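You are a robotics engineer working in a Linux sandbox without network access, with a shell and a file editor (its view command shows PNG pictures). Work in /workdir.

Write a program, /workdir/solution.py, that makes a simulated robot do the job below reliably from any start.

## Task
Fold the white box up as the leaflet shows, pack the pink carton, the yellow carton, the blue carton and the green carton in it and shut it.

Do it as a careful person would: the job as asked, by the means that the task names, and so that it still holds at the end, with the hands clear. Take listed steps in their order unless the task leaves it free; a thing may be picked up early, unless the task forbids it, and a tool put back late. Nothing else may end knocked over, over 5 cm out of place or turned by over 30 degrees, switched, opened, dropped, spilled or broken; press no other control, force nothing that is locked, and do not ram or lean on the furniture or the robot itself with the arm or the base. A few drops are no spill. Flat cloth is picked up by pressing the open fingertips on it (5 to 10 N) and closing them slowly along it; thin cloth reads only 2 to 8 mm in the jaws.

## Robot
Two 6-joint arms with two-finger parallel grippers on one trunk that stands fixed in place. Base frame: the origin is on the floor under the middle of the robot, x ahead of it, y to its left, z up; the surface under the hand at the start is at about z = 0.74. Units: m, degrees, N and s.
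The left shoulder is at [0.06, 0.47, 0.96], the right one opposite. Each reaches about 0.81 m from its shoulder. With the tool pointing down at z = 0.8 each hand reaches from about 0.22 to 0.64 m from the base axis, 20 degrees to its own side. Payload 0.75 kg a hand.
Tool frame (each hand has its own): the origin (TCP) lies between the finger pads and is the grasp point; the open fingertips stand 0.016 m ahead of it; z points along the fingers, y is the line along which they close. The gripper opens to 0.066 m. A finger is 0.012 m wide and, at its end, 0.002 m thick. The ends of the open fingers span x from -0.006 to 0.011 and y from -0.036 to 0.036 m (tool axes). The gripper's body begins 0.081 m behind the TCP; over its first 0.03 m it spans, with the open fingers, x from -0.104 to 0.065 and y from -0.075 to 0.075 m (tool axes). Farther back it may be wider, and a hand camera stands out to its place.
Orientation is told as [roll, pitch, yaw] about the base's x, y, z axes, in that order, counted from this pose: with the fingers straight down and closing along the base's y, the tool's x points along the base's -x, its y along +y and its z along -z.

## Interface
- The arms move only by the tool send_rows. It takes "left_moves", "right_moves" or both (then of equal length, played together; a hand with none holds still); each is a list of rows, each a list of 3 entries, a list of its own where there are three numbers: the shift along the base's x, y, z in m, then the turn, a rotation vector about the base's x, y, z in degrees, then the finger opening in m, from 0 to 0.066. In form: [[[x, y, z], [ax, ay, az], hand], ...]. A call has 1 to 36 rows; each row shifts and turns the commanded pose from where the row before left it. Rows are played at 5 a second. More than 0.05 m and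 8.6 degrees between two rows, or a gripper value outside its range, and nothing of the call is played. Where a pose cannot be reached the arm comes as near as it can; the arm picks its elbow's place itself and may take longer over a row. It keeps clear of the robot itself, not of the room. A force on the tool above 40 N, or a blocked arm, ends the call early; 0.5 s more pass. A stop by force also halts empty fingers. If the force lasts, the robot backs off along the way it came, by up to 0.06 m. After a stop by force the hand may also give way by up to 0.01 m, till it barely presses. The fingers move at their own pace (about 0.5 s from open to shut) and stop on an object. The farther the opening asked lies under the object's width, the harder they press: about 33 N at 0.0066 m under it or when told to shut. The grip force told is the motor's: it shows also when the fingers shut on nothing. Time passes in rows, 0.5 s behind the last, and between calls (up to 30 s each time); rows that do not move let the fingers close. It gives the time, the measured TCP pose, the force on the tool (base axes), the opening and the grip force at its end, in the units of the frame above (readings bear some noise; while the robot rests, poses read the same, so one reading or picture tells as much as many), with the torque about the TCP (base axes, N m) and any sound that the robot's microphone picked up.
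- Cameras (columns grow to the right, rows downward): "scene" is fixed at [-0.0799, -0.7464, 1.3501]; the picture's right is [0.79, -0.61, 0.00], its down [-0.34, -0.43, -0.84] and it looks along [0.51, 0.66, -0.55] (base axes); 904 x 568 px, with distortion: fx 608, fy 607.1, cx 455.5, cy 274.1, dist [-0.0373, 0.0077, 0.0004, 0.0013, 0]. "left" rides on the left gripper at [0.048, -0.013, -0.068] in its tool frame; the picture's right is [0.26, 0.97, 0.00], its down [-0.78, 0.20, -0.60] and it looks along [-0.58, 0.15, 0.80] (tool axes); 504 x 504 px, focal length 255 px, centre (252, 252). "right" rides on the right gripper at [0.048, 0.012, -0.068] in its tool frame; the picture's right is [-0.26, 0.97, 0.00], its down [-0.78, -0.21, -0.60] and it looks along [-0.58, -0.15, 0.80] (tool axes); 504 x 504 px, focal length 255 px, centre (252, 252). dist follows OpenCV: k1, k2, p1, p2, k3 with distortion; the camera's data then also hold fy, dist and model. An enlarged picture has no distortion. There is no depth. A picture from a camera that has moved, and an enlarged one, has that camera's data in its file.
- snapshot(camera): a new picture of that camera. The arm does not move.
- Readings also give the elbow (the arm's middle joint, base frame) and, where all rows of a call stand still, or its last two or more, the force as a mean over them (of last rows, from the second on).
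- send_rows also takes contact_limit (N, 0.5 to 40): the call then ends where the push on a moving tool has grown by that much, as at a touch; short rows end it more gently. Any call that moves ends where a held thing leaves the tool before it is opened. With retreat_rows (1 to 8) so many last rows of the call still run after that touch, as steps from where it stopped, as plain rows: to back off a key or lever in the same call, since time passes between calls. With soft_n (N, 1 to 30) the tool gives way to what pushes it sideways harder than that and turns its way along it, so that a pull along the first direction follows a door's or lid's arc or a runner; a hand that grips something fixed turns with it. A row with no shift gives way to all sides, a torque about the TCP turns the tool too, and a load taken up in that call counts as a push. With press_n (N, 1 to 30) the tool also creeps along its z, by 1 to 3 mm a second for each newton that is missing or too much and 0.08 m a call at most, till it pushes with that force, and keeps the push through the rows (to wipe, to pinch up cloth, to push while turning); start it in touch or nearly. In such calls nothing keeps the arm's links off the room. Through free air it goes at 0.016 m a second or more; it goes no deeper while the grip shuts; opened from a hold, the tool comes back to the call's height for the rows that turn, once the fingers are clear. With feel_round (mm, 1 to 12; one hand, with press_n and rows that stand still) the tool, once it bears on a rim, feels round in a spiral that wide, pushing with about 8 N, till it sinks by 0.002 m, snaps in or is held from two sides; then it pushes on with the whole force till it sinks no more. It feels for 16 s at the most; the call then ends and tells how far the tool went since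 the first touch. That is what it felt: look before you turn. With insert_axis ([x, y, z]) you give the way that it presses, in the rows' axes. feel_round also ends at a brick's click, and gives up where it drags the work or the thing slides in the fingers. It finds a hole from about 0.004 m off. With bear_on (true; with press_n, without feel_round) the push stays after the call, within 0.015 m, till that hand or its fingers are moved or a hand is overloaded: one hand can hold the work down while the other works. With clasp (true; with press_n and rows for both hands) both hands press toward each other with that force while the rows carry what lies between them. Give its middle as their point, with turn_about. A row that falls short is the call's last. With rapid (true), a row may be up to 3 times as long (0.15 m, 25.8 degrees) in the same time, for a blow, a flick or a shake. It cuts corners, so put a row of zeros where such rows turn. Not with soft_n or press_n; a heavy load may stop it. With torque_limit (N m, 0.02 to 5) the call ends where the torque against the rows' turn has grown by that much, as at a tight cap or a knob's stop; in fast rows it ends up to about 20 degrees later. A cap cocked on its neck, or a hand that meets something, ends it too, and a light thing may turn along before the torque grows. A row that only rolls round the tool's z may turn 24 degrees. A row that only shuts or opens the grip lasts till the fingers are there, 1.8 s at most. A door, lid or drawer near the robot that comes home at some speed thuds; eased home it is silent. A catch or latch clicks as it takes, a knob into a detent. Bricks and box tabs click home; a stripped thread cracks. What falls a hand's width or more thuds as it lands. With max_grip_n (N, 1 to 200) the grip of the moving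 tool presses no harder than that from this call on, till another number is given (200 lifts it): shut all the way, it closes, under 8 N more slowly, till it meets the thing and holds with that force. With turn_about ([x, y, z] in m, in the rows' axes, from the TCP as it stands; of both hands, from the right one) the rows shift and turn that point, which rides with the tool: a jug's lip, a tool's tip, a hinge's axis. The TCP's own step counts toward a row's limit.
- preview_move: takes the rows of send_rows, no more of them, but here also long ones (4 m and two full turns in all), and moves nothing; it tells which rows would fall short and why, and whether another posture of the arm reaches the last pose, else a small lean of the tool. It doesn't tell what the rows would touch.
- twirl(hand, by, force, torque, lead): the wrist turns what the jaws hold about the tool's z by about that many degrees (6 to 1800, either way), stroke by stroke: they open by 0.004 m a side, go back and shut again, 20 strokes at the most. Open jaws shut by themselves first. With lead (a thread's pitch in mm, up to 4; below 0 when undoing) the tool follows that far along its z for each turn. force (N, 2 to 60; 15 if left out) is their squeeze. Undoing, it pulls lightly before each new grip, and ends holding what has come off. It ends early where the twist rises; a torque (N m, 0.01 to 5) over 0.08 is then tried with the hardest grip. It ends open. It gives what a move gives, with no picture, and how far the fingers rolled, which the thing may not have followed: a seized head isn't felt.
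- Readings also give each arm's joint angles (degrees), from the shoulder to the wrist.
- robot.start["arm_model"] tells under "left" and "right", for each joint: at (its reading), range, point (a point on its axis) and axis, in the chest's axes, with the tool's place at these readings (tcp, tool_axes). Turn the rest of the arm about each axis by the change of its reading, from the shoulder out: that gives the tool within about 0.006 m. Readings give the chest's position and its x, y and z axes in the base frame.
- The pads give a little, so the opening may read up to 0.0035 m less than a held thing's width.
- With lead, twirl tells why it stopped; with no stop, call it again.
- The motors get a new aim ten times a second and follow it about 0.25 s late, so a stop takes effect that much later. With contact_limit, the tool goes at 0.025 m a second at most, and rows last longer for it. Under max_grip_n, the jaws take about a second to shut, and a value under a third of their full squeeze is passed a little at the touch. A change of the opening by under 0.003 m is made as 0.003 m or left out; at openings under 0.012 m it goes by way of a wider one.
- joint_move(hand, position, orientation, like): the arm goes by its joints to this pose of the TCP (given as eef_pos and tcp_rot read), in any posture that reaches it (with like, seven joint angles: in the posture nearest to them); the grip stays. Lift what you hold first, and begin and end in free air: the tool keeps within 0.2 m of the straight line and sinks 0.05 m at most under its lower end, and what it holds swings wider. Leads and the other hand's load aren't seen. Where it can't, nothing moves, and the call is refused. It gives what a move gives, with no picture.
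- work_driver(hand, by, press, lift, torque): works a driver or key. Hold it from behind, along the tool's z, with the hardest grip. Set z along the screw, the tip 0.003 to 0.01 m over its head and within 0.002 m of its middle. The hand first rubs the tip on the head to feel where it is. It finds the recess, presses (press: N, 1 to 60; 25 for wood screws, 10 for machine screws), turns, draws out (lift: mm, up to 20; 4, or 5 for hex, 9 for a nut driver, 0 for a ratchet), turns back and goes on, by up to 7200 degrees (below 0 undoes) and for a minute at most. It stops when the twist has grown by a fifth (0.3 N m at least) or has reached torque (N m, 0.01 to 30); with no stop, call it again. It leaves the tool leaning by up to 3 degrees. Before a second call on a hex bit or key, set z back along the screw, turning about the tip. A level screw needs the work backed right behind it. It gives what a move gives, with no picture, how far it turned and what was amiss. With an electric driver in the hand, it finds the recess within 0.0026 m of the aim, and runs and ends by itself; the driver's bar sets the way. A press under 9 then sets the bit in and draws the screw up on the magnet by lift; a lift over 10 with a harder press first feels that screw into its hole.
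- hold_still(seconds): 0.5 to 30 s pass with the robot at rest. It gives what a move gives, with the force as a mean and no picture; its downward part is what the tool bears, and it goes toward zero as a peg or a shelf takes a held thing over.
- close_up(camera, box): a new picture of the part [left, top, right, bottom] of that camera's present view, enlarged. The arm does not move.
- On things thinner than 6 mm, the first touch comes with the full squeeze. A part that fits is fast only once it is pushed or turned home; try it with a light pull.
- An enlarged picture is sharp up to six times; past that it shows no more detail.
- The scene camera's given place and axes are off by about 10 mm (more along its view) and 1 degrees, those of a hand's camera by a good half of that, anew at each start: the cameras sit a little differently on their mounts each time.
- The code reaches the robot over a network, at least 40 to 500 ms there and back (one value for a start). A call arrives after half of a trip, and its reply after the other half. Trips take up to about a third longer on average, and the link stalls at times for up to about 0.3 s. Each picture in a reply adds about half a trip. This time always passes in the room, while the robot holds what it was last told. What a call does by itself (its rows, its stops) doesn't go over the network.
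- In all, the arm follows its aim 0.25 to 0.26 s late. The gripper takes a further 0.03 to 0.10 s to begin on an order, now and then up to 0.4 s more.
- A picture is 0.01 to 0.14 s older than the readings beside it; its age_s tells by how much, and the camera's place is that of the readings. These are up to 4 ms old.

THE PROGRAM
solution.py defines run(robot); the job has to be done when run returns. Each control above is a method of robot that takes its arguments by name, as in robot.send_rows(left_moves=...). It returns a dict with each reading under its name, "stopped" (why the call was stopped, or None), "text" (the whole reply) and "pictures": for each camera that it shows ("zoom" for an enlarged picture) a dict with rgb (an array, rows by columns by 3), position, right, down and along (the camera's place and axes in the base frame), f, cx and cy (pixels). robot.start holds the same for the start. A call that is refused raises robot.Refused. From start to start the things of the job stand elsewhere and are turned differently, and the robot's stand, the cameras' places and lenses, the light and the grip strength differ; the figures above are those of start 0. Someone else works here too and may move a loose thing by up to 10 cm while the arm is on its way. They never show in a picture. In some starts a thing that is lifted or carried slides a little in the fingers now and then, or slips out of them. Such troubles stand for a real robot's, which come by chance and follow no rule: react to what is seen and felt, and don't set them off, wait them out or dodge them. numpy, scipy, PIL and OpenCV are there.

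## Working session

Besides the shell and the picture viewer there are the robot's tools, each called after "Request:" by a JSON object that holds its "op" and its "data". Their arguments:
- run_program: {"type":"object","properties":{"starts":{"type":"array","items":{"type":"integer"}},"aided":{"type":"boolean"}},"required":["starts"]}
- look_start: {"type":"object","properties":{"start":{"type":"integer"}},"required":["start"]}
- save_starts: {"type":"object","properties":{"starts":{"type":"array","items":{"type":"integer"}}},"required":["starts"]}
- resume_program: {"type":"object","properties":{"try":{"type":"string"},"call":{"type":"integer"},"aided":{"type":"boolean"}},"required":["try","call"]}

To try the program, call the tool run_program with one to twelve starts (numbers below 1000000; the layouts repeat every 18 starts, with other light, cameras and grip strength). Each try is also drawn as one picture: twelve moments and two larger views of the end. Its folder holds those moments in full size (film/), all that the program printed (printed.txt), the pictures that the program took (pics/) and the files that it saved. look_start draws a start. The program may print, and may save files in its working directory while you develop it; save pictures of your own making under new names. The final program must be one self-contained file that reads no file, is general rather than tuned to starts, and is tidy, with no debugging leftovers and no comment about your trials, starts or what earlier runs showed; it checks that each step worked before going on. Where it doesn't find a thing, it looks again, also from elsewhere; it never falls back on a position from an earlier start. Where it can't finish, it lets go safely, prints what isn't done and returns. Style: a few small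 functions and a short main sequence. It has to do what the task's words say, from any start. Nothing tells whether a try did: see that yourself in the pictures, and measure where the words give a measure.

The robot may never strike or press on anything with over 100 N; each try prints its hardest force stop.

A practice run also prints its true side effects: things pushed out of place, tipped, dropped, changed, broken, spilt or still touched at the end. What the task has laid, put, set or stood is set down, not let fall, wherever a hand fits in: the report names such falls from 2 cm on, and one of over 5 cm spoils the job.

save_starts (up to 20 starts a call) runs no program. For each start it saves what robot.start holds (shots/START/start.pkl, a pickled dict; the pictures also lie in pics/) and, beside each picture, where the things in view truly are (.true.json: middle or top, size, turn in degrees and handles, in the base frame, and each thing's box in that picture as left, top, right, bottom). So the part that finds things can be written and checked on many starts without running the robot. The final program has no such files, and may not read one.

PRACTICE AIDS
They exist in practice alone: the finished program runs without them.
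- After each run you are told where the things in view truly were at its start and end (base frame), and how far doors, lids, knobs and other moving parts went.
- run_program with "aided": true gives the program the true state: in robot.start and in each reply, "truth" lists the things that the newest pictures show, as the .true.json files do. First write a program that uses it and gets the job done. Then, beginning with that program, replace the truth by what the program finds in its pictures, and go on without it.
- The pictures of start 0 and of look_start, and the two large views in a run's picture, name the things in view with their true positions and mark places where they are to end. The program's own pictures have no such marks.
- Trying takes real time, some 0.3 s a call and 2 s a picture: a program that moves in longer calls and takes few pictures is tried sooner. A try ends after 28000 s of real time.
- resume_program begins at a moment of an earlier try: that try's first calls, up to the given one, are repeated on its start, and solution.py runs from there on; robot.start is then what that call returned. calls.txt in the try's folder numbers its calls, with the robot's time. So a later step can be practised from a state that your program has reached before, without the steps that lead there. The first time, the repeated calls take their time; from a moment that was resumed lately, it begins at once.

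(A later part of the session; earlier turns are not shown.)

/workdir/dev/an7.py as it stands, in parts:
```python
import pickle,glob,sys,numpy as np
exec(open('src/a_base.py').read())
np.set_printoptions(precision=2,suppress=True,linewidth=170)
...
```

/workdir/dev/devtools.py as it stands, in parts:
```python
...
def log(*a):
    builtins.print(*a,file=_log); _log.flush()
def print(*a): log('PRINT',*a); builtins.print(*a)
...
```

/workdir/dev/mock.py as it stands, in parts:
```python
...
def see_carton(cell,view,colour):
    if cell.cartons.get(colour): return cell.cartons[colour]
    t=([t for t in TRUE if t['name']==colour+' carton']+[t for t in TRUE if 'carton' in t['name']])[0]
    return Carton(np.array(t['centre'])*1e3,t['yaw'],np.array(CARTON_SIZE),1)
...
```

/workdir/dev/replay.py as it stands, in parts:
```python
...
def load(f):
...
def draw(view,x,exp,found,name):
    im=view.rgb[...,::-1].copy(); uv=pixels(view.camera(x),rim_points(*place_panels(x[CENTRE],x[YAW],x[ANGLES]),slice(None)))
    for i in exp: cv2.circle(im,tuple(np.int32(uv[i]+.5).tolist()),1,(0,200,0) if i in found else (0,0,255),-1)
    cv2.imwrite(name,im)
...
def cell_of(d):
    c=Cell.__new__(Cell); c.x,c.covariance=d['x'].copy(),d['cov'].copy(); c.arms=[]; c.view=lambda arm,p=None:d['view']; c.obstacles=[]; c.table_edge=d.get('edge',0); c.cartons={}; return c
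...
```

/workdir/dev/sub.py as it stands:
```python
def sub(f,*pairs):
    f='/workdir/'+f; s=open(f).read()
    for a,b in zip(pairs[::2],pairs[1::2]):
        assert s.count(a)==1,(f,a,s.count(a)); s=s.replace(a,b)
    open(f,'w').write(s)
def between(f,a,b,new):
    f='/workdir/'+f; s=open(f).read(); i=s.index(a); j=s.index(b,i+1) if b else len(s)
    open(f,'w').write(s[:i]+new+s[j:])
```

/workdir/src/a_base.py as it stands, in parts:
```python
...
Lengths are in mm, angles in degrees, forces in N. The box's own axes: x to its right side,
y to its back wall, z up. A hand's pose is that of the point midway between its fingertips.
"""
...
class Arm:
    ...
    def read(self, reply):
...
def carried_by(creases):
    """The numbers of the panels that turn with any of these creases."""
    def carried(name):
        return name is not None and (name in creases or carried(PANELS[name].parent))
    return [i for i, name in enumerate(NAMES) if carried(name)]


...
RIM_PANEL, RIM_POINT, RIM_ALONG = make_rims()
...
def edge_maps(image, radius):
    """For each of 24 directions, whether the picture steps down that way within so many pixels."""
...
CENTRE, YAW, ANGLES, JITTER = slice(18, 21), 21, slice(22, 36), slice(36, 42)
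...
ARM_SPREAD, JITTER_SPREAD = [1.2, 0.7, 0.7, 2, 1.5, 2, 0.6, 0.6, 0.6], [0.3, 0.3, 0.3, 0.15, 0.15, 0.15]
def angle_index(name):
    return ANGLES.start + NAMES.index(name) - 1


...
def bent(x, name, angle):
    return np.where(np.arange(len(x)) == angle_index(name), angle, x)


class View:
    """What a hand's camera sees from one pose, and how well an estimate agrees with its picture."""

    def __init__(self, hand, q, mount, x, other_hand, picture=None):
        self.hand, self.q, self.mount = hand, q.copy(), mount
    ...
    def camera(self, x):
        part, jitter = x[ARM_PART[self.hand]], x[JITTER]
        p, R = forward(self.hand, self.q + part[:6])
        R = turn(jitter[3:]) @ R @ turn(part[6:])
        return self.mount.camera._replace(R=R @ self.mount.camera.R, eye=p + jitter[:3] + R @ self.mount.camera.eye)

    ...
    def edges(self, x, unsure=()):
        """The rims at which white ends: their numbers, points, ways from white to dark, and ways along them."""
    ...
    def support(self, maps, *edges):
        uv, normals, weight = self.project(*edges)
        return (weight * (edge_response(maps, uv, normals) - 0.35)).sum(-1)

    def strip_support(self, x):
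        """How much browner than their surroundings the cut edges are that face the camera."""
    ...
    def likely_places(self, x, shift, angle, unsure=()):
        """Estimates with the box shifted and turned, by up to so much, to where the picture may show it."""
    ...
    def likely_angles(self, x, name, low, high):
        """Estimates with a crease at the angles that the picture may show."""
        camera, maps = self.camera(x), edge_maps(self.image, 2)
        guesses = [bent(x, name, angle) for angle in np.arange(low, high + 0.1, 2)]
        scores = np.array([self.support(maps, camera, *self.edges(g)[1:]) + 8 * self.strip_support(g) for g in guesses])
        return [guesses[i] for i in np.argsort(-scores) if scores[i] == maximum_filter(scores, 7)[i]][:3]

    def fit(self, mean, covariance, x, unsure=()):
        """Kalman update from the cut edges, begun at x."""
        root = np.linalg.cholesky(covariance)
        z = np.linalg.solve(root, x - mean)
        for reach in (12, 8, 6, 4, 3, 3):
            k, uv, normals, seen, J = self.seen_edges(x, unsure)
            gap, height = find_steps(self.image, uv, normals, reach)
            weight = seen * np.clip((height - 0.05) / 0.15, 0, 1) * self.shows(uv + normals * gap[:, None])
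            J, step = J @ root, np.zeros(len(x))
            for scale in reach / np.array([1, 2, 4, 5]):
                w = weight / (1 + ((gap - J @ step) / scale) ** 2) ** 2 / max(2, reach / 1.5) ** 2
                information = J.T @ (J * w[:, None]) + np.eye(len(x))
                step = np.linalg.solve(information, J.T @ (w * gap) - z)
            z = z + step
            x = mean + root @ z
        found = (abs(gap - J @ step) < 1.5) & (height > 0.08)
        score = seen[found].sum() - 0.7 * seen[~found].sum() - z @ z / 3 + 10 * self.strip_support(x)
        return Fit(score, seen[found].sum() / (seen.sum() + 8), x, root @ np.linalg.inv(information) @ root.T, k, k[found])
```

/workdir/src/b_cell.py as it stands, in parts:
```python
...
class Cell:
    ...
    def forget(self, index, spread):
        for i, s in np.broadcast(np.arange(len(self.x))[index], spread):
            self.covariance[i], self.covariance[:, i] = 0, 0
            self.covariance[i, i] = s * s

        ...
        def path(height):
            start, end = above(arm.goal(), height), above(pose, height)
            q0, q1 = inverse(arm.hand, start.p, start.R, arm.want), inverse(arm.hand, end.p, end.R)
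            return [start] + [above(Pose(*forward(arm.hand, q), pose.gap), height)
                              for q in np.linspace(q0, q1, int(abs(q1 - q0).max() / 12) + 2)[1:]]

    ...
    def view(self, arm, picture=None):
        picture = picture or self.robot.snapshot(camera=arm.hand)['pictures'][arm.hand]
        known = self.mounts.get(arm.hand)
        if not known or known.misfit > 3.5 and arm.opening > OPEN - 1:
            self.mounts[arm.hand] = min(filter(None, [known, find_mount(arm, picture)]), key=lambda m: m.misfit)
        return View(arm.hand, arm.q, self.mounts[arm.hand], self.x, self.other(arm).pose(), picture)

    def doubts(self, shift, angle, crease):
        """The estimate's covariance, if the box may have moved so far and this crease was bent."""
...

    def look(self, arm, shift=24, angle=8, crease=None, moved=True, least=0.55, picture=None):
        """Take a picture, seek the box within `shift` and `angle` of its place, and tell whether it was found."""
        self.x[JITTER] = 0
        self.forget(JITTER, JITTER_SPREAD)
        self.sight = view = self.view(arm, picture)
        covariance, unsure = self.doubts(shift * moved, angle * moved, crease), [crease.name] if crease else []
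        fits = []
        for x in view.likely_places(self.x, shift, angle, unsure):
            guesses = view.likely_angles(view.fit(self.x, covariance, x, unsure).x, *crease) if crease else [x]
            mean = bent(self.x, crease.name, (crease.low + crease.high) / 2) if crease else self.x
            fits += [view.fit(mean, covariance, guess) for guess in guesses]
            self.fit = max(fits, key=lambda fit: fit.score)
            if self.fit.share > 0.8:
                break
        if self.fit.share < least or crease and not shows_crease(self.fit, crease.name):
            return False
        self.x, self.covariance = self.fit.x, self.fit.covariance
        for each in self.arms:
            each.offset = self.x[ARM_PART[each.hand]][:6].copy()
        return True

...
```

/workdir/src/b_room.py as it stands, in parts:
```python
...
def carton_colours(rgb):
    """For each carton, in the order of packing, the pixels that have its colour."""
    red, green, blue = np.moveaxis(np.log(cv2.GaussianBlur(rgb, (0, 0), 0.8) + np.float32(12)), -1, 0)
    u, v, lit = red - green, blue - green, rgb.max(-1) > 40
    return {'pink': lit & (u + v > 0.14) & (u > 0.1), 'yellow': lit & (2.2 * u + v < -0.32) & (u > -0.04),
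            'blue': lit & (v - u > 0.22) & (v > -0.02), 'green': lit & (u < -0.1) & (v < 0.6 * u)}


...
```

View /workdir/pics/s.png

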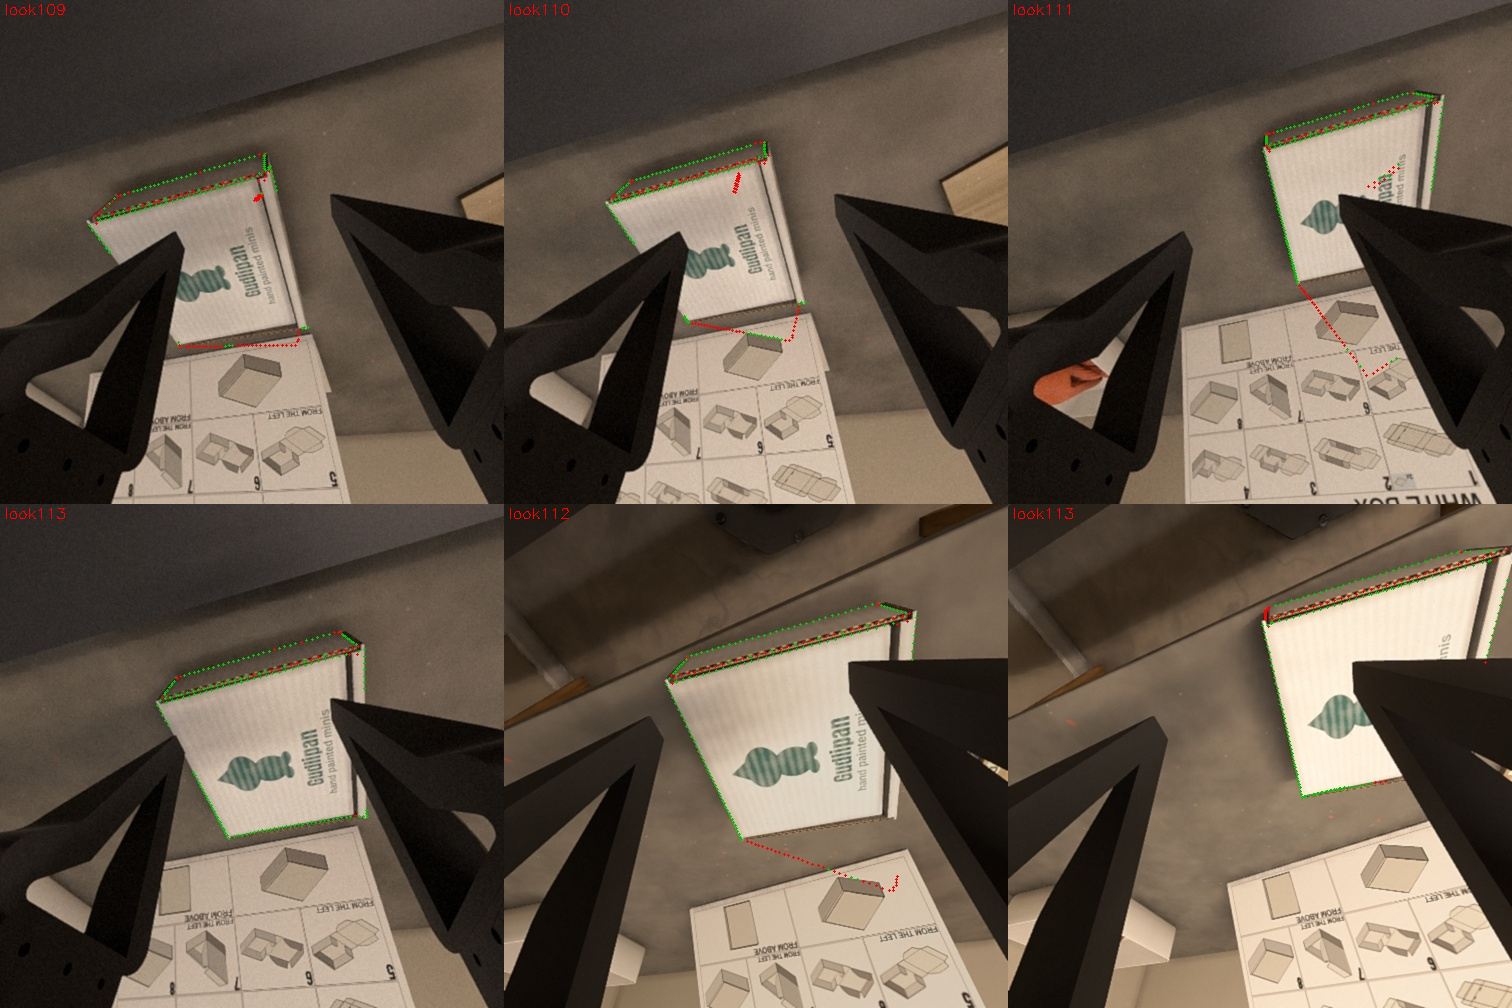

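```bash
cd /workdir && cat dev/replay.py; cat dev/an31.py | head -40; cat dev/xc.py | head -30; ls dev
```

```text
"""replay.py rundir [first last]: run the saved looks through the present vision"""
import sys,pickle,glob,time,os
exec(''.join(open(f).read() for f in sorted(glob.glob('/workdir/src/*.py'))))
np.set_printoptions(precision=1,suppress=True,linewidth=200)
def short(n): return ''.join(w[0] for w in n.split())
FAR=Pose(np.array([0,2000,2000.]),np.eye(3),66)
def load(f):
    d=pickle.load(open(f,'rb'))
    m=d['mount']; d['mnt']=mount=Mount(Camera(*m[0]),np.unpackbits(m[1]).reshape(504,504)>0,m[2])
    o=d.get('other',FAR); o=Pose(*o) if len(o)>2 else Pose(*o,66)
    d['view']=View(d['hand'],d['q'],mount,d['x'],o,{'rgb':cv2.imdecode(d['png'],1)})
    d['T']={t['name'].replace('white box ',''):t for t in d['truth'] or []}
    if 'creases' in d['k']: cr=d['k'].pop('creases'); d['k']['crease']=cr[0] if cr else None
    if len(d['a'])>2:
        cr=d['a'][2]; d['k']['crease']=(cr[0] if isinstance(cr[0],tuple) else cr) if cr else None; d['a']=d['a'][:2]
    if d['k'].get('crease'): d['k']['crease']=Crease(*d['k']['crease'])
    return d
def draw(view,x,exp,found,name):
    im=view.rgb[...,::-1].copy(); uv=pixels(view.camera(x),rim_points(*place_panels(x[CENTRE],x[YAW],x[ANGLES]),slice(None)))
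    for i in exp: cv2.circle(im,tuple(np.int32(uv[i]+.5).tolist()),1,(0,200,0) if i in found else (0,0,255),-1)
    cv2.imwrite(name,im)
def errors(c,d):
    x=c.fit.x; t=d['T'].get('white box')
    e=np.r_[x[18:20]-np.array(t['centre'][:2])*1e3,wrap(x[YAW]-t['yaw'])] if t else np.zeros(3)
    return e,{short(n):(round(v),round(d['T'][n]['now'])) for n,v in zip(NAMES[1:],x[ANGLES]) if 'now' in d['T'].get(n,{}) and abs(v-d['T'][n]['now'])>4}
def report(n,ok,c,d,t0):
    f=c.fit
    print(n,'ok' if ok else 'FAIL','%d/%d %.2f'%(len(f.found),len(f.expected),f.share),*errors(c,d),'%.1fs'%(time.time()-t0))
    os.makedirs('/workdir/pics/rp',exist_ok=True); draw(c.sight,f.x,f.expected,f.found,'/workdir/pics/rp/%s.jpg'%n)
def cell_of(d):
    c=Cell.__new__(Cell); c.x,c.covariance=d['x'].copy(),d['cov'].copy(); c.arms=[]; c.view=lambda arm,p=None:d['view']; c.obstacles=[]; c.table_edge=d.get('edge',0); c.cartons={}; return c
if __name__=='__main__':
    fs=sorted(glob.glob(sys.argv[1]+'/look*.pkl'))
    if len(sys.argv)>2: fs=fs[int(sys.argv[2])-1:int(sys.argv[3])]
    for f in fs:
        d=load(f)
        if not d['a']: continue
        c=cell_of(d); t0=time.time()
        ok=c.look(None,*d['a'],**d['k']); report(os.path.basename(f)[4:-4],ok,c,d,t0)
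exec(open('/workdir/dev/replay.py').read().split("if __name__")[0])
def strips(self,x,name):
    camera, (Rs, shifts) = self.camera(x), place_panels(x[CENTRE], x[YAW], x[ANGLES])
    k = np.flatnonzero((RIM_POINT[:, 2] < 0)&np.isin(RIM_PANEL,carried_by([name])))
    normals = Rs[RIM_PANEL[k]][:, :, 2]
    points = rim_points(Rs, shifts, k) + normals * HALF_CARD
    white, before = cast_rays(Rs, shifts, camera.eye, points)
    along = np.einsum('nij,nj->ni', Rs[RIM_PANEL[k]], RIM_ALONG[k])
    uv, across, weight = self.project(camera, points, normals, along)
    width = abs(((pixels(camera, points + normals * CARD) - uv) * across).sum(1))
    beside = np.maximum(*(sample(self.brown, uv + across * (width[:, None] / 2 + 3) * side) for side in (1, -1)))
    m=(white == 0) & (abs(before) < 1) & (width > 1.2)&(weight>0)
    v=np.clip(sample(self.brown, uv) - beside,0,.15)[m]
    return m.sum(), v.mean() if m.any() else 0
for run in sys.argv[1:]:
  for f in sorted(glob.glob(run+'/look*.pkl')):
    d=pickle.load(open(f,'rb'))
    if not(d['k'].get('crease') or len(d['a'])>2 and d['a'][2]): continue
    d=load(f); c=cell_of(d); cr=d['k']['crease']; n=cr.name; t=d['T'].get(n,{}).get('now'); i=angle_index(n)
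    if t is None or t<40: continue
    view=d['view']; fits=[]; of=view.fit
    def fit(m,cov,x,unsure=()):
        r=of(m,cov,x,unsure)
        if not unsure: fits.append(r)
        return r
    view.fit=fit
    ok=c.look(None,*d['a'],**d['k'])
    P=carried_by([n]); s=''
    for F in sorted(fits,key=lambda F:-F.score)[:3]:
        s+=' | %+3.0f s%3.0f %d/%d st%.1f %d:%.2f'%(F.x[i]-t,F.score,np.isin(RIM_PANEL[F.found],P).sum(),np.isin(RIM_PANEL[F.expected],P).sum(),view.strip_support(F.x),*strips(view,F.x,n))
    print(run[5:8]+run[14:],f[-7:-4],short(n),'%.0f'%t,'ok' if ok else 'F',s,flush=True)
an1.py
an10.py
an11.py
an12.py
an13.py
an14.py
an15.py
an16.py
an17.py
an18.py
an19.py
an2.py
an20.py
an21.py
an22.py
an23.py
an24.py
an3.py
an30.py
an31.py
an4.py
an5.py
an6.py
an7.py
an8.py
an9.py
b2.py
build.py
cal2.pkl
devtools.py
e1.py
e10.py
e11.py
e12.py
e13.py
e14.py
e15.py
e16.py
e2.py
e3.py
e4.py
e5.py
e6.py
e7.py
e8.py
e9.py
ev.py
geo.py
go.sh
last.sh
lg.py
lib.py
lib0.py
ls.sh
maps.py
maps2.py
maps3.py
mock.py
ortho.py
prims.py
reg.py
replay.py
rp32.py
sheet.py
src_bak1
sub.py
tips.npy
vis.py
x.py
x1.py
x42.py
x47.py
xc.py
xx.py
```

```bash
cd /workdir && cat > dev/an40.py <<'E'
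exec(open('/workdir/dev/replay.py').read().split("if __name__")[0])
for f in sys.argv[1:]:
    d=load(f); c=cell_of(d); view=d['view']; cr=d['k']['crease']
    cov=c.doubts(20,6,cr); s=''
    x=next(view.likely_places(c.x,20,6,['lid'])); x=view.fit(c.x,cov,x,['lid']).x
    print(f[5:], 'true', d['T'].get('lid',{}).get('now'), d['T'].get('back wall',{}).get('now'))
    maps=edge_maps(view.image,2); cam=view.camera(x)
    print(' scan',' '.join('%d:%.0f+%.0f'%(a,view.support(maps,cam,*view.edges(bent(x,'lid',a))[1:]),8*view.strip_support(bent(x,'lid',a))) for a in range(60,99,3)))
    for a in (65,80,88,91,94):
        F=view.fit(bent(c.x,'lid',78),cov,bent(x,'lid',a)); P=carried_by(['lid'])
        print('  ',a,'-> %.1f bw %.1f score %.0f share %.2f'%(F.x[angle_index('lid')],F.x[angle_index('back wall')],F.score,F.share),np.isin(RIM_PANEL[F.found],P).sum(),np.isin(RIM_PANEL[F.expected],P).sum())
    draw(view,F.x,F.expected,F.found,'/workdir/pics/rp/%s.jpg'%(f[9:].replace('/','_')[:-4]))
E
export OMP_NUM_THREADS=1 OPENBLAS_NUM_THREADS=1; python3 dev/an40.py runs/080_start9/look109.pkl runs/080_start9/look110.pkl runs/080_start9/look113.pkl runs/080_start5/look112.pkl runs/080_start5/look113.pkl runs/080_start16/look101.pkl; ls pics/rp | grep start
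```

```text
080_start9/look109.pkl true 93.1 89.4
 scan 60:38+21 63:41+21 66:46+21 69:44+22 72:52+22 75:57+23 78:54+23 81:60+23 84:64+24 87:66+24 90:65+23 93:60+22 96:61+22
   65 -> 66.9 bw 90.3 score 79 share 0.56 17 79
   80 -> 73.4 bw 90.2 score 91 share 0.62 19 60
   88 -> 81.4 bw 90.1 score 91 share 0.61 11 49
   91 -> 85.0 bw 90.0 score 92 share 0.62 10 46
   94 -> 73.4 bw 90.2 score 91 share 0.62 19 60
080_start9/look110.pkl true 93.1 89.4
 scan 60:40+22 63:45+22 66:45+22 69:57+22 72:56+23 75:57+23 78:59+23 81:59+24 84:54+24 87:54+24 90:77+36 93:68+36 96:67+36
   65 -> 68.5 bw 90.7 score 87 share 0.61 21 65
   80 -> 88.4 bw 90.6 score 72 share 0.57 5 7
   88 -> 87.5 bw 90.6 score 72 share 0.57 4 6
   91 -> 83.7 bw 90.7 score 76 share 0.59 2 29
   94 -> 78.0 bw 90.6 score 75 share 0.58 0 13
080_start9/look113.pkl true 93.8 87.7
 scan 60:75+18 63:81+18 66:78+18 69:72+18 72:77+18 75:78+18 78:78+18 81:79+18 84:82+18 87:83+18 90:82+19 93:92+37 96:91+37
   65 -> 71.8 bw 88.1 score 120 share 0.72 11 45
   80 -> 86.4 bw 88.4 score 120 share 0.73 9 33
   88 -> 94.8 bw 88.1 score 160 share 0.84 12 12
   91 -> 94.8 bw 88.1 score 160 share 0.84 12 12
   94 -> 84.8 bw 88.3 score 119 share 0.72 7 34
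080_start5/look112.pkl true 93.9 87.7
 scan 60:86+28 63:84+28 66:76+28 69:76+28 72:77+28 75:81+28 78:79+29 81:80+29 84:82+29 87:85+30 90:92+37 93:96+39 96:94+39
   65 -> 63.0 bw 89.0 score 113 share 0.64 4 36
   80 -> 79.2 bw 89.2 score 106 share 0.62 1 39
   88 -> 79.1 bw 89.2 score 106 share 0.62 1 39
   91 -> 78.4 bw 89.2 score 107 share 0.62 4 42
   94 -> 92.3 bw 89.4 score 163 share 0.72 4 5
080_start5/look113.pkl true 93.9 87.7
 scan 60:81+31 63:81+32 66:81+32 69:81+32 72:82+32 75:76+32 78:76+32 81:78+32 84:88+33 87:92+34 90:98+36 93:102+36 96:99+36
   65 -> 94.1 bw 88.9 score 164 share 0.74 25 26
   80 -> 94.2 bw 88.8 score 165 share 0.75 22 23
   88 -> 94.1 bw 88.9 score 163 share 0.74 24 25
   91 -> 92.8 bw 88.9 score 159 share 0.75 7 8
   94 -> 94.0 bw 88.9 score 166 share 0.74 28 29
080_start16/look101.pkl true 41.8 None
 scan 60:24+25 63:18+25 66:16+26 69:9+26 72:17+26 75:19+26 78:22+26 81:27+29 84:38+35 87:41+51 90:41+51 93:41+51 96:41+51
   65 -> 81.9 bw 93.4 score 29 share 0.44 16 21
   80 -> 82.8 bw 93.2 score 41 share 0.47 17 21
   88 -> 83.0 bw 93.2 score 42 share 0.48 16 20
   91 -> 83.0 bw 93.2 score 42 share 0.48 16 20
   94 -> 83.0 bw 93.2 score 42 share 0.48 16 20
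start16_look101.jpg
start5_look112.jpg
start5_look113.jpg
start9_look109.jpg
start9_look110.jpg
start9_look113.jpg
```

```bash
cd /workdir && cat > dev/an41.py <<'E'
exec(open('/workdir/dev/replay.py').read().split("if __name__")[0])
ims=[]
for f in sys.argv[2:]:
    d=load(f); c=cell_of(d); view=d['view']; col=sys.argv[1]
    m=carton_colours(view.rgb)[col]; im=view.rgb[...,::-1].copy(); 
    e=cv2.morphologyEx(np.uint8(m),cv2.MORPH_GRADIENT,np.ones((2,2)))>0; im[e]=(255,0,255)
    print(f[5:],m.sum(),see_carton(c,view,col)); cv2.putText(im,f[10:-4],(5,15),0,.5,(0,0,255)); ims.append(im)
while len(ims)%3: ims.append(ims[0]*0)
cv2.imwrite('/workdir/pics/s.png',np.vstack([np.hstack(ims[i:i+3]) for i in range(0,len(ims),3)]))
E
python3 dev/an41.py yellow runs/080_start5/look09[3-5].pkl runs/080_start9/look09[4-6].pkl; grep -n "down t\|PACK" runs/080_start9/log.txt | cut -c1-150; grep -n "^look" runs/080_start9/log.txt | tail -14 | cut -c1-40
```

```text
080_start5/look093.pkl 888 None
080_start5/look094.pkl 49 None
080_start5/look095.pkl 90 None
080_start9/look094.pkl 303 None
080_start9/look095.pkl 0 None
080_start9/look096.pkl 0 None
185:PACK t1054 pink
191:down t1085 [379.4 -69.  751.5] [-1.4 -0.4 -1. ] [-0.4 -0.6  1.1] g 37.5/6 (array([376., -71., 758.]), -71.0)
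193:PACK t1089 yellow
196:down t1114 [302.9 -95.  754.6] [-2.1 -0.9  2.1] [-0.3 -0.2  1.1] g 37.5/5 (array([299., -97., 762.]), -72.0)
213:PACK t1137 blue
216:down t1161 [359.   -7.  753.1] [-0.8 -1.   0.6] [ 1.4 -0.1  0.5] g 37.3/6 (array([355.,  -8., 760.]), -71.0)
218:PACK t1166 green
221:down t1183 [282.8 -33.5 754.9] [-1.1 -1.9  2.4] [-0.4  0.4  1.1] g 37.5/4 (array([281., -41., 762.]), 108.0)
176:look84 r t1004 ok 0.76/301 [330.9 -5
177:look85 r t1008 ok 0.79/55 [331.4 -51
180:look86 r t1026 ok 0.87/158 [331.6 -5
181:look87 r t1030 ok 0.72/57 [332.6 -50
184:look88 r t1054 ok 0.78/322 [332.7 -5
225:look105 r t1198 ok 0.71/65 [332.7 -5
226:look106 r t1208 ok 0.79/164 [ 331.6 
227:look107 l t1220 ok 0.86/105 [ 331.1 
229:look108 r t1224 ok 0.79/57 [ 330.7 -
240:look109 r t1291 FAIL 0.60/189 [ 334.
241:look110 r t1294 FAIL 0.60/198 [ 334.
242:look111 r t1298 ok 0.69/264 [ 334.1 
244:look112 l t1309 ok 0.82/94 [ 334.1 -
254:look113 r t1366 ok 0.84/189 [ 334.4 
```

View /workdir/pics/s.png

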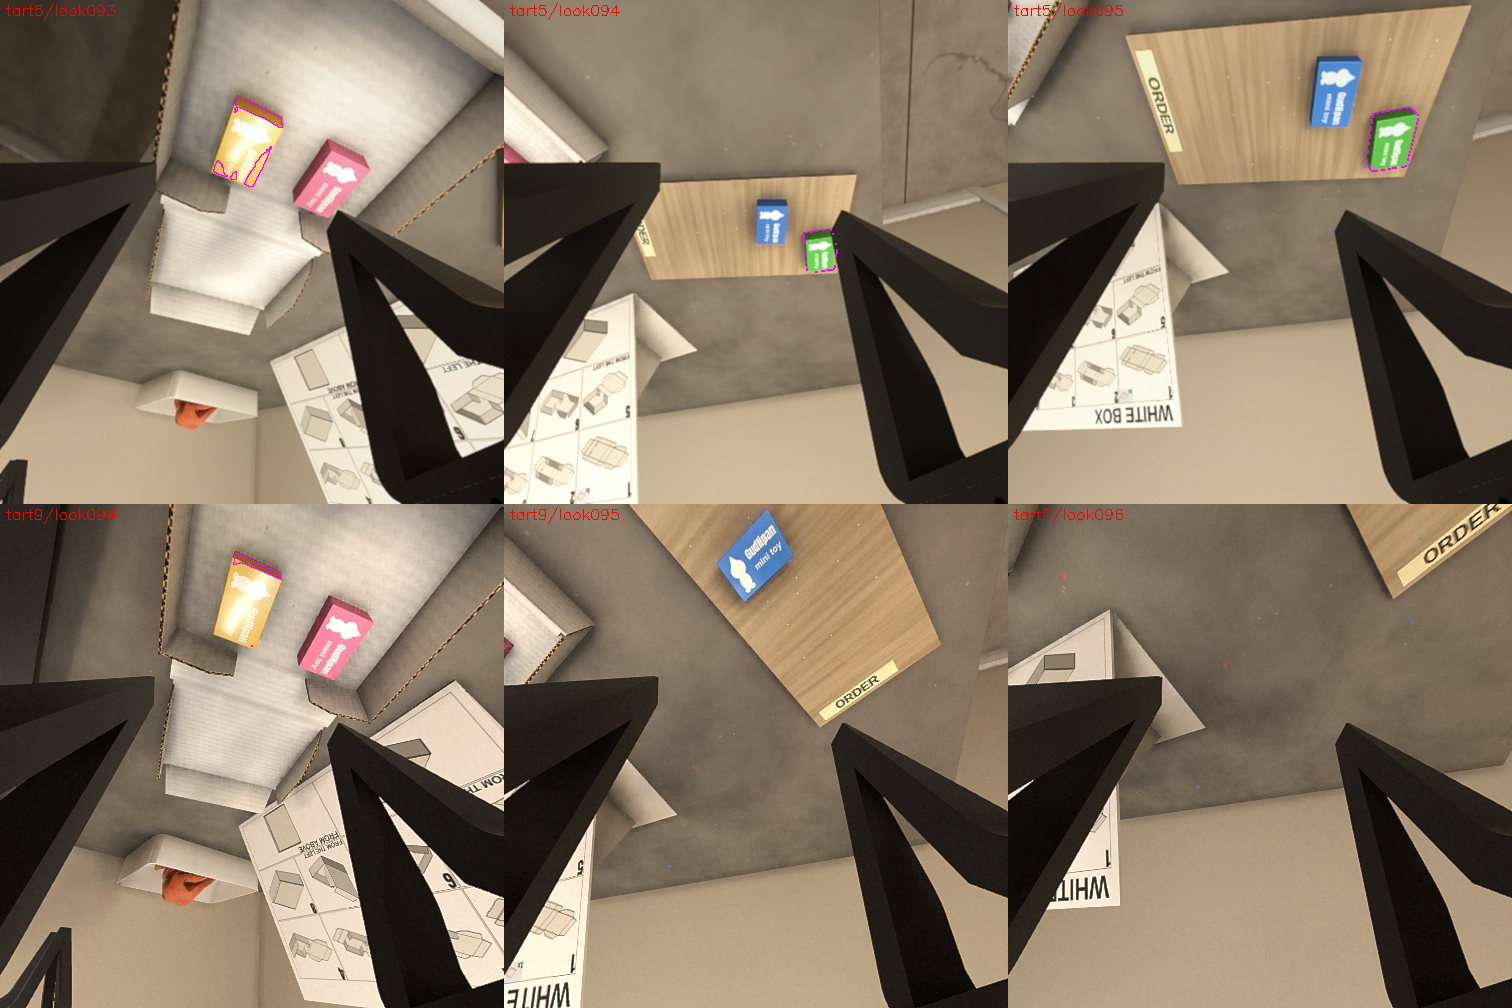

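```bash
cd /workdir && cat > dev/an42.py <<'E'
exec(open('/workdir/dev/replay.py').read().split("if __name__")[0])
# colours on yellow tops
rows=[]
for f in sorted(glob.glob('runs/0[78]*/look*.pkl')):
    d=pickle.load(open(f,'rb'))
    if d['hand']!='left' or d['a'] or not d['truth']: continue
    t=[t for t in d['truth'] if t['name']=='yellow carton']
    if not t: continue
    t=t[0]; key=[k for k in t if 'box' in k]
    b=t[key[0]]; b=b.get('left') if isinstance(b,dict) else b
    if not b: continue
    rgb=cv2.imdecode(d['png'],1); l,tp,r,bt=[int(v) for v in b]
    if min(l,tp)<0 or r-l<25 or bt-tp<25: continue
    P=cv2.GaussianBlur(rgb,(0,0),.8)[tp:bt,l:r].reshape(-1,3).astype(float)
    L=np.log(P+12); u,v=L[:,0]-L[:,1],L[:,2]-L[:,1]
    m=(v<-.4)&(P[:,0]>120)
    if m.sum()<100: continue
    print(f[5:-4],m.sum(),'rgb',np.median(P[m],0),'u %.2f v %.2f'%(np.median(u[m]),np.median(v[m])),'k',np.round(np.percentile((2.2*u+v)[m],[10,50,90]),2).tolist())
E
python3 dev/an42.py | head -50; python3 - <<'E'
import pickle,cv2,numpy as np
for f,pts in (('runs/080_start5/look095.pkl',{'label':(140,62),'wood':(250,100),'wood2':(330,150)}),('runs/080_start9/look095.pkl',{'label':(325,210),'wood':(330,100)}),('runs/080_start5/look093.pkl',{'y1':(225,160),'y2':(272,130),'y3':(238,115),'base':(300,100)}),('runs/080_start9/look094.pkl',{'y1':(222,125),'y2':(268,85),'y3':(235,95),'base':(320,60)})):
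    rgb=cv2.GaussianBlur(cv2.imdecode(pickle.load(open(f,'rb'))['png'],1),(0,0),.8)
    for k,(x,y) in pts.items():
        P=rgb[y,x].astype(float); L=np.log(P+12); u,v=L[0]-L[1],L[2]-L[1]; print(f[9:-4],k,P,'%.2f %.2f %.2f'%(u,v,2.2*u+v))
E
```

```text
start5/look095 label [242. 242. 198.] 0.00 -0.19 -0.19
start5/look095 wood [184. 153. 113.] 0.17 -0.28 0.10
start5/look095 wood2 [183. 151. 107.] 0.18 -0.31 0.08
start9/look095 label [253. 238. 177.] 0.06 -0.28 -0.15
start9/look095 wood [187. 151. 109.] 0.20 -0.30 0.14
start5/look093 y1 [240. 209. 124.] 0.13 -0.49 -0.20
start5/look093 y2 [249. 241. 167.] 0.03 -0.35 -0.28
start5/look093 y3 [240. 209. 118.] 0.13 -0.53 -0.24
start5/look093 base [239. 232. 213.] 0.03 -0.08 -0.02
start9/look094 y1 [249. 217. 150.] 0.13 -0.35 -0.06
start9/look094 y2 [251. 222. 167.] 0.12 -0.27 -0.01
start9/look094 y3 [254. 232. 172.] 0.09 -0.28 -0.09
start9/look094 base [229. 213. 194.] 0.07 -0.09 0.06Traceback (most recent call last):
  File "/workdir/dev/an42.py", line 10, in <module>
    b=t[key[0]]; b=b.get('left') if isinstance(b,dict) else b
        ~~~^^^
IndexError: list index out of range
```

```bash
cd /workdir && cp -r src src_v4 && cat dev/sub.py && python3 - <<'E'
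import sys; sys.path.insert(0,'dev')
from sub import *
sub('src/a_base.py',
'''    return np.where(np.arange(len(x)) == angle_index(name), angle, x)
''','''    return np.where(np.arange(len(x)) == angle_index(name), angle, x)


def shaped(x, shape):
    """An estimate with the creases at the angles that this shape gives for them."""
    return reduce(lambda x, name: bent(x, name, shape[name]), shape, x)
''',
'''root.T, k, k[found])
''','''root.T, k, k[found])

    def search(self, mean, covariance, shift, angle, crease):
        """The best fit with the box within `shift` and `angle` of its place, and a crease anywhere in its range."""
        unsure, fits = [crease.name] if crease else [], []
        middle = bent(mean, crease.name, (crease.low + crease.high) / 2) if crease else mean
        for x in self.likely_places(mean, shift, angle, unsure):
            guesses = self.likely_angles(self.fit(mean, covariance, x, unsure).x, *crease) if crease else [x]
            fits += [self.fit(middle, covariance, guess) for guess in guesses]
            best = max(fits, key=lambda fit: fit.score)
            if best.share > 0.8:
                break
        return best
''')
between('src/b_cell.py','    def look(self, arm','        if self.fit.share < least',
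'''    def look(self, arm, shift=24, angle=8, crease=None, shapes=({},), moved=True, least=0.55, picture=None):
        """Take a picture, seek the box in any of these shapes near its place, and tell whether it was found."""
        self.x[JITTER] = 0
        self.forget(JITTER, JITTER_SPREAD)
        self.forget([angle_index(name) for name in shapes[0]], 2)
        self.sight, covariance = self.view(arm, picture), self.doubts(shift * moved, angle * moved, crease)
        self.fit = max((self.sight.search(shaped(self.x, shape), covariance, shift, angle, crease) for shape in shapes),
                       key=lambda fit: fit.score)
''')
E
sed -n '/def look(/,/return True/p' src/b_cell.py
```

```text
def sub(f,*pairs):
    f='/workdir/'+f; s=open(f).read()
    for a,b in zip(pairs[::2],pairs[1::2]):
        assert s.count(a)==1,(f,a,s.count(a)); s=s.replace(a,b)
    open(f,'w').write(s)
def between(f,a,b,new):
    f='/workdir/'+f; s=open(f).read(); i=s.index(a); j=s.index(b,i+1) if b else len(s)
    open(f,'w').write(s[:i]+new+s[j:])
    def look(self, arm, shift=24, angle=8, crease=None, shapes=({},), moved=True, least=0.55, picture=None):
        """Take a picture, seek the box in any of these shapes near its place, and tell whether it was found."""
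        self.x[JITTER] = 0
        self.forget(JITTER, JITTER_SPREAD)
        self.forget([angle_index(name) for name in shapes[0]], 2)
        self.sight, covariance = self.view(arm, picture), self.doubts(shift * moved, angle * moved, crease)
        self.fit = max((self.sight.search(shaped(self.x, shape), covariance, shift, angle, crease) for shape in shapes),
                       key=lambda fit: fit.score)
        if self.fit.share < least or crease and not shows_crease(self.fit, crease.name):
            return False
        self.x, self.covariance = self.fit.x, self.fit.covariance
        for each in self.arms:
            each.offset = self.x[ARM_PART[each.hand]][:6].copy()
        return True
```

```bash
cd /workdir && cat > dev/an43.py <<'E'
exec(open('/workdir/dev/replay.py').read().split("if __name__")[0])
ST=[dict(zip(('back wall','lid','lid flap'),a)) for a in ((89,93,88),(89,80,88),(86,68,72),(47,41,72),(50,5,70),(14,0,70),(0,0,70))]
for run in sys.argv[1:]:
  for f in sorted(glob.glob(run+'/look*.pkl'))[85:]:
    d=load(f); T=d['T']
    if not d['a'] or d['x'][angle_index('back wall')]<20 and not (d['k'].get('crease') and d['k']['crease'].name=='back wall'): continue
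    c=cell_of(d); c.forget([angle_index(n) for n in ST[0]],2); c.x[JITTER]=0; cov=c.doubts(30,10,None); t0=time.time()
    fits=[d['view'].search(shaped(c.x,s),cov,30,10,None) for s in ST]
    print(f[5:-4],d['hand'][0],'true',T.get('back wall',{}).get('now'),T.get('lid',{}).get('now'),' '.join('%d/%d:%.0f(%.2f)'%(F.x[angle_index('back wall')],F.x[angle_index('lid')],F.score,F.share) for F in fits),'%.1fs'%(time.time()-t0),flush=True)
E
export OMP_NUM_THREADS=1 OPENBLAS_NUM_THREADS=1; (python3 dev/an43.py runs/080_start9 runs/080_start5 runs/079_start7 > /tmp/a1 &  python3 dev/an43.py runs/080_start15 runs/080_start16 > /tmp/a2; wait); cat /tmp/a1 /tmp/a2 | head -50
```

```text
080_start9/look109 r true 89.4 93.1 89/92:91(0.63) 90/80:96(0.63) 86/68:40(0.45) 47/41:32(0.44) 50/5:38(0.45) 14/0:28(0.40) 0/0:27(0.40) 1.8s
080_start9/look110 r true 89.4 93.1 89/93:97(0.61) 90/79:89(0.62) 85/67:60(0.52) 47/41:19(0.36) 50/5:35(0.39) 14/0:36(0.40) 0/0:33(0.39) 1.6s
080_start9/look111 r true 89.4 93.1 89/93:120(0.71) 89/80:115(0.67) 87/68:80(0.56) 46/40:-22(0.34) 50/5:-11(0.35) 14/0:-14(0.34) 0/0:-8(0.35) 1.9s
080_start9/look112 l true 89.4 93.1 89/93:87(0.82) 90/81:33(0.59) 85/67:34(0.57) 47/41:86(0.81) 50/5:86(0.81) 14/0:84(0.80) 0/0:84(0.80) 1.8s
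080_start9/look113 r true 87.7 93.8 88/94:161(0.84) 88/80:114(0.70) 88/71:115(0.69) 46/40:56(0.48) 50/5:40(0.44) 14/0:46(0.45) 0/0:39(0.43) 2.2s
080_start5/look112 r true 87.7 93.9 89/93:153(0.76) 88/79:113(0.63) 86/66:120(0.64) 46/40:44(0.42) 50/5:32(0.40) 14/0:37(0.42) 0/0:30(0.39) 2.1s
080_start5/look113 r true 87.7 93.9 88/93:168(0.76) 90/82:111(0.61) 85/68:110(0.64) 46/40:3(0.34) 51/5:12(0.36) 13/0:27(0.41) 0/0:54(0.42) 2.4s
079_start7/look108 r true 87.7 92.9 88/93:204(0.91) 88/80:127(0.78) 87/67:95(0.65) 45/39:119(0.63) 49/4:129(0.67) 14/0:139(0.70) 0/0:137(0.70) 2.1s
080_start15/look097 r true None 40.4 89/93:-61(0.21) 89/80:-25(0.25) 85/67:-51(0.25) 46/40:-86(0.20) 49/4:82(0.50) 14/0:62(0.45) 0/0:59(0.45) 2.5s
080_start15/look098 r true None 40.4 89/93:-65(0.17) 89/80:-67(0.16) 85/66:-74(0.15) 47/41:-55(0.29) 49/4:50(0.43) 14/0:54(0.43) 0/0:-113(0.13) 1.9s
080_start15/look099 r true 46.2 40.4 89/93:-13(0.34) 90/80:-54(0.21) 86/68:-77(0.16) 46/40:-118(0.21) 48/4:-29(0.29) 14/0:-22(0.28) 0/0:-55(0.30) 2.1s
080_start15/look100 r true 46.2 40.4 93/93:108(0.76) 93/80:101(0.75) 85/67:-16(0.26) 45/40:71(0.49) 49/4:118(0.65) 15/0:96(0.56) 0/0:110(0.61) 2.1s
080_start15/look101 r true None 40.4 89/93:109(0.63) 93/80:134(0.74) 85/68:-44(0.23) 46/40:144(0.61) 49/5:97(0.52) 14/0:103(0.53) 1/0:134(0.62) 2.2s
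080_start15/look102 l true None 40.4 88/92:143(0.77) 89/80:-29(0.20) 86/68:18(0.53) 46/41:178(0.86) 49/5:178(0.86) 14/0:177(0.85) 0/0:176(0.86) 2.0s
080_start15/look103 r true 47.4 41.2 93/93:82(0.53) 94/81:86(0.54) 85/67:21(0.37) 47/41:56(0.39) 48/4:70(0.44) 14/0:33(0.37) 0/0:30(0.37) 2.3s
080_start15/look104 r true 44.1 44.8 89/93:31(0.43) 88/79:12(0.41) 85/67:-31(0.20) 47/41:87(0.54) 50/5:-10(0.31) 14/0:-14(0.31) 0/0:-17(0.30) 2.0s
080_start15/look105 r true 43.2 41.9 89/93:59(0.71) 90/81:46(0.70) 86/68:43(0.51) 46/41:69(0.70) 50/5:74(0.75) 14/0:74(0.76) 0/0:77(0.77) 1.9s
080_start15/look106 r true 28.1 57.8 92/93:110(0.73) 94/83:129(0.78) 86/68:6(0.33) 47/41:55(0.47) 49/4:102(0.57) 14/0:91(0.59) 0/0:74(0.52) 1.8s
080_start15/look107 r true None 40.8 89/93:77(0.63) 95/82:103(0.75) 85/67:48(0.50) 46/41:161(0.79) 50/5:159(0.79) 14/0:146(0.75) 0/0:146(0.74) 1.9s
080_start15/look108 l true None 40.8 88/92:156(0.85) 92/83:88(0.63) 85/68:48(0.57) 46/41:158(0.90) 49/5:157(0.89) 14/0:158(0.88) 0/0:157(0.88) 1.7s
080_start15/look109 r true 87.4 88.8 87/92:136(0.69) 88/80:117(0.62) 85/68:33(0.41) 47/41:-5(0.39) 50/5:10(0.42) 14/0:14(0.42) 0/0:10(0.42) 1.7s
080_start16/look098 r true 64.4 51.4 89/92:49(0.44) 89/80:44(0.42) 85/68:46(0.45) 46/40:2(0.35) 49/4:-7(0.33) 12/0:18(0.38) 0/0:22(0.39) 2.8s
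080_start16/look099 r true 49.5 41.8 88/93:100(0.61) 89/80:85(0.55) 87/67:82(0.57) 50/41:238(0.78) 48/4:28(0.41) 12/-1:-26(0.32) -1/0:46(0.44) 3.0s
080_start16/look100 r true 49.5 41.8 89/93:110(0.64) 89/80:110(0.64) 85/67:71(0.52) 49/42:234(0.81) 49/4:23(0.40) 13/0:-33(0.33) -2/-1:51(0.46) 2.8s
080_start16/look101 r true None 41.8 88/93:148(0.70) 94/81:177(0.83) 85/67:30(0.38) 48/42:291(0.87) 49/5:197(0.73) 14/0:201(0.74) 0/0:230(0.84) 1.7s
080_start16/look102 r true 49.5 41.8 89/92:74(0.81) 89/81:66(0.78) 86/68:55(0.59) 47/41:74(0.82) 50/5:74(0.82) 14/0:74(0.82) 0/0:74(0.82) 1.9s
080_start16/look103 r true 46.8 40.5 91/92:160(0.73) 91/82:125(0.68) 83/65:120(0.64) 46/40:214(0.79) 49/5:186(0.76) 14/0:184(0.76) 0/0:180(0.75) 2.3s
080_start16/look104 l true 46.8 40.5 89/93:115(0.71) 90/81:71(0.60) 85/67:45(0.55) 47/41:118(0.72) 50/5:118(0.72) 14/0:118(0.72) 0/0:118(0.72) 1.8s
080_start16/look105 r true 10.5 88.2 88/92:114(0.65) 90/82:131(0.71) 87/70:91(0.60) 46/41:105(0.60) 49/4:-25(0.33) 13/0:106(0.58) 0/0:110(0.60) 2.8s
080_start16/look106 r true 27.2 49.3 89/93:78(0.60) 92/83:69(0.56) 86/69:-17(0.30) 45/39:49(0.54) 49/4:21(0.38) 14/0:50(0.45) 0/0:44(0.44) 2.4s
080_start16/look107 r true 27.2 49.3 89/93:71(0.74) 89/81:71(0.82) 86/68:20(0.47) 47/41:71(0.73) 50/5:71(0.73) 14/0:71(0.73) 0/0:71(0.73) 1.9s
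080_start16/look108 r true 26.9 48.7 89/92:81(0.68) 84/79:29(0.57) 85/68:-32(0.13) 47/41:4(0.40) 52/6:130(0.65) 14/0:133(0.68) 0/0:127(0.66) 2.0s
080_start16/look109 l true None 48.7 89/93:129(0.75) 91/81:60(0.59) 86/68:41(0.57) 47/41:131(0.76) 50/5:131(0.76) 14/0:130(0.75) 0/0:128(0.74) 1.9s
080_start16/look110 r true 28.0 49.0 89/93:6(0.35) 88/78:2(0.32) 85/66:-5(0.29) 47/41:0(0.34) 49/4:-86(0.13) 13/0:-26(0.27) 0/0:-34(0.28) 1.8s
080_start16/look111 r true 28.0 49.0 88/93:-7(0.38) 87/79:-19(0.30) 84/67:-29(0.24) 46/40:-61(0.24) 49/5:-40(0.27) 14/0:-41(0.27) 0/0:-42(0.27) 1.7s
080_start16/look112 r true 28.0 49.0 89/93:21(0.46) 88/80:17(0.42) 86/68:-2(0.37) 47/40:-15(0.36) 50/5:-105(0.22) 14/0:-73(0.28) 0/0:9(0.41) 2.6s
080_start16/look113 r true 28.0 49.0 89/92:69(0.73) 89/81:53(0.69) 86/67:52(0.53) 47/41:72(0.73) 50/5:67(0.67) 14/0:71(0.72) 0/0:71(0.72) 1.7s
080_start16/look114 r true 27.8 48.8 90/92:76(0.68) 89/80:66(0.66) 83/67:9(0.44) 45/38:18(0.57) 47/4:128(0.67) 14/0:115(0.62) 0/0:112(0.61) 2.1s
080_start16/look115 l true None 48.8 88/92:141(0.84) 92/83:77(0.56) 88/70:54(0.68) 46/41:138(0.83) 49/5:142(0.84) 14/0:141(0.83) 0/0:143(0.84) 1.7s
080_start16/look116 r true 27.7 48.7 86/92:131(0.77) 86/79:112(0.72) 86/68:116(0.80) 44/40:220(0.75) 48/3:85(0.51) 13/0:-112(0.14) 0/0:-98(0.16) 1.8s
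080_start16/look117 r true 27.7 48.7 88/93:75(0.78) 89/81:71(0.78) 86/68:56(0.56) 47/41:77(0.74) 50/5:78(0.75) 14/0:76(0.73) 0/0:77(0.75) 2.1s
080_start16/look118 r true 27.5 48.5 90/92:85(0.69) 89/81:-2(0.34) 87/70:7(0.45) 47/41:30(0.76) 48/4:129(0.64) 14/0:137(0.68) 0/0:134(0.66) 2.2s
080_start16/look119 l true None 48.5 88/92:125(0.76) 92/82:60(0.54) 86/68:38(0.57) 47/41:125(0.76) 50/5:125(0.76) 14/0:126(0.75) 0/0:124(0.74) 2.0s
080_start16/look120 r true 37.9 58.6 89/93:22(0.36) 89/80:24(0.36) 86/68:23(0.36) 46/40:-41(0.26) 50/5:-51(0.24) 14/0:-37(0.26) 0/0:-6(0.31) 2.8s
080_start16/look121 r true 38.6 59.2 89/93:153(0.72) 88/80:111(0.62) 86/68:108(0.61) 48/42:218(0.68) 49/4:210(0.71) 14/0:222(0.73) 0/0:210(0.70) 2.6s
080_start16/look122 r true 38.6 59.2 87/93:134(0.70) 94/80:121(0.68) 85/68:95(0.61) 46/39:166(0.56) 49/4:170(0.59) 14/0:163(0.59) 0/0:155(0.58) 2.9s
080_start16/look123 r true None 59.2 87/93:70(0.59) 87/79:10(0.46) 85/67:20(0.50) 45/40:127(0.60) 49/4:121(0.66) 13/0:111(0.62) 0/0:99(0.56) 2.2s
080_start16/look124 r true 38.6 59.2 89/92:-13(0.34) 89/80:-7(0.36) 86/68:-27(0.18) 45/40:25(0.49) 50/5:-30(0.30) 14/0:-46(0.23) 0/0:-30(0.30) 2.0s
```

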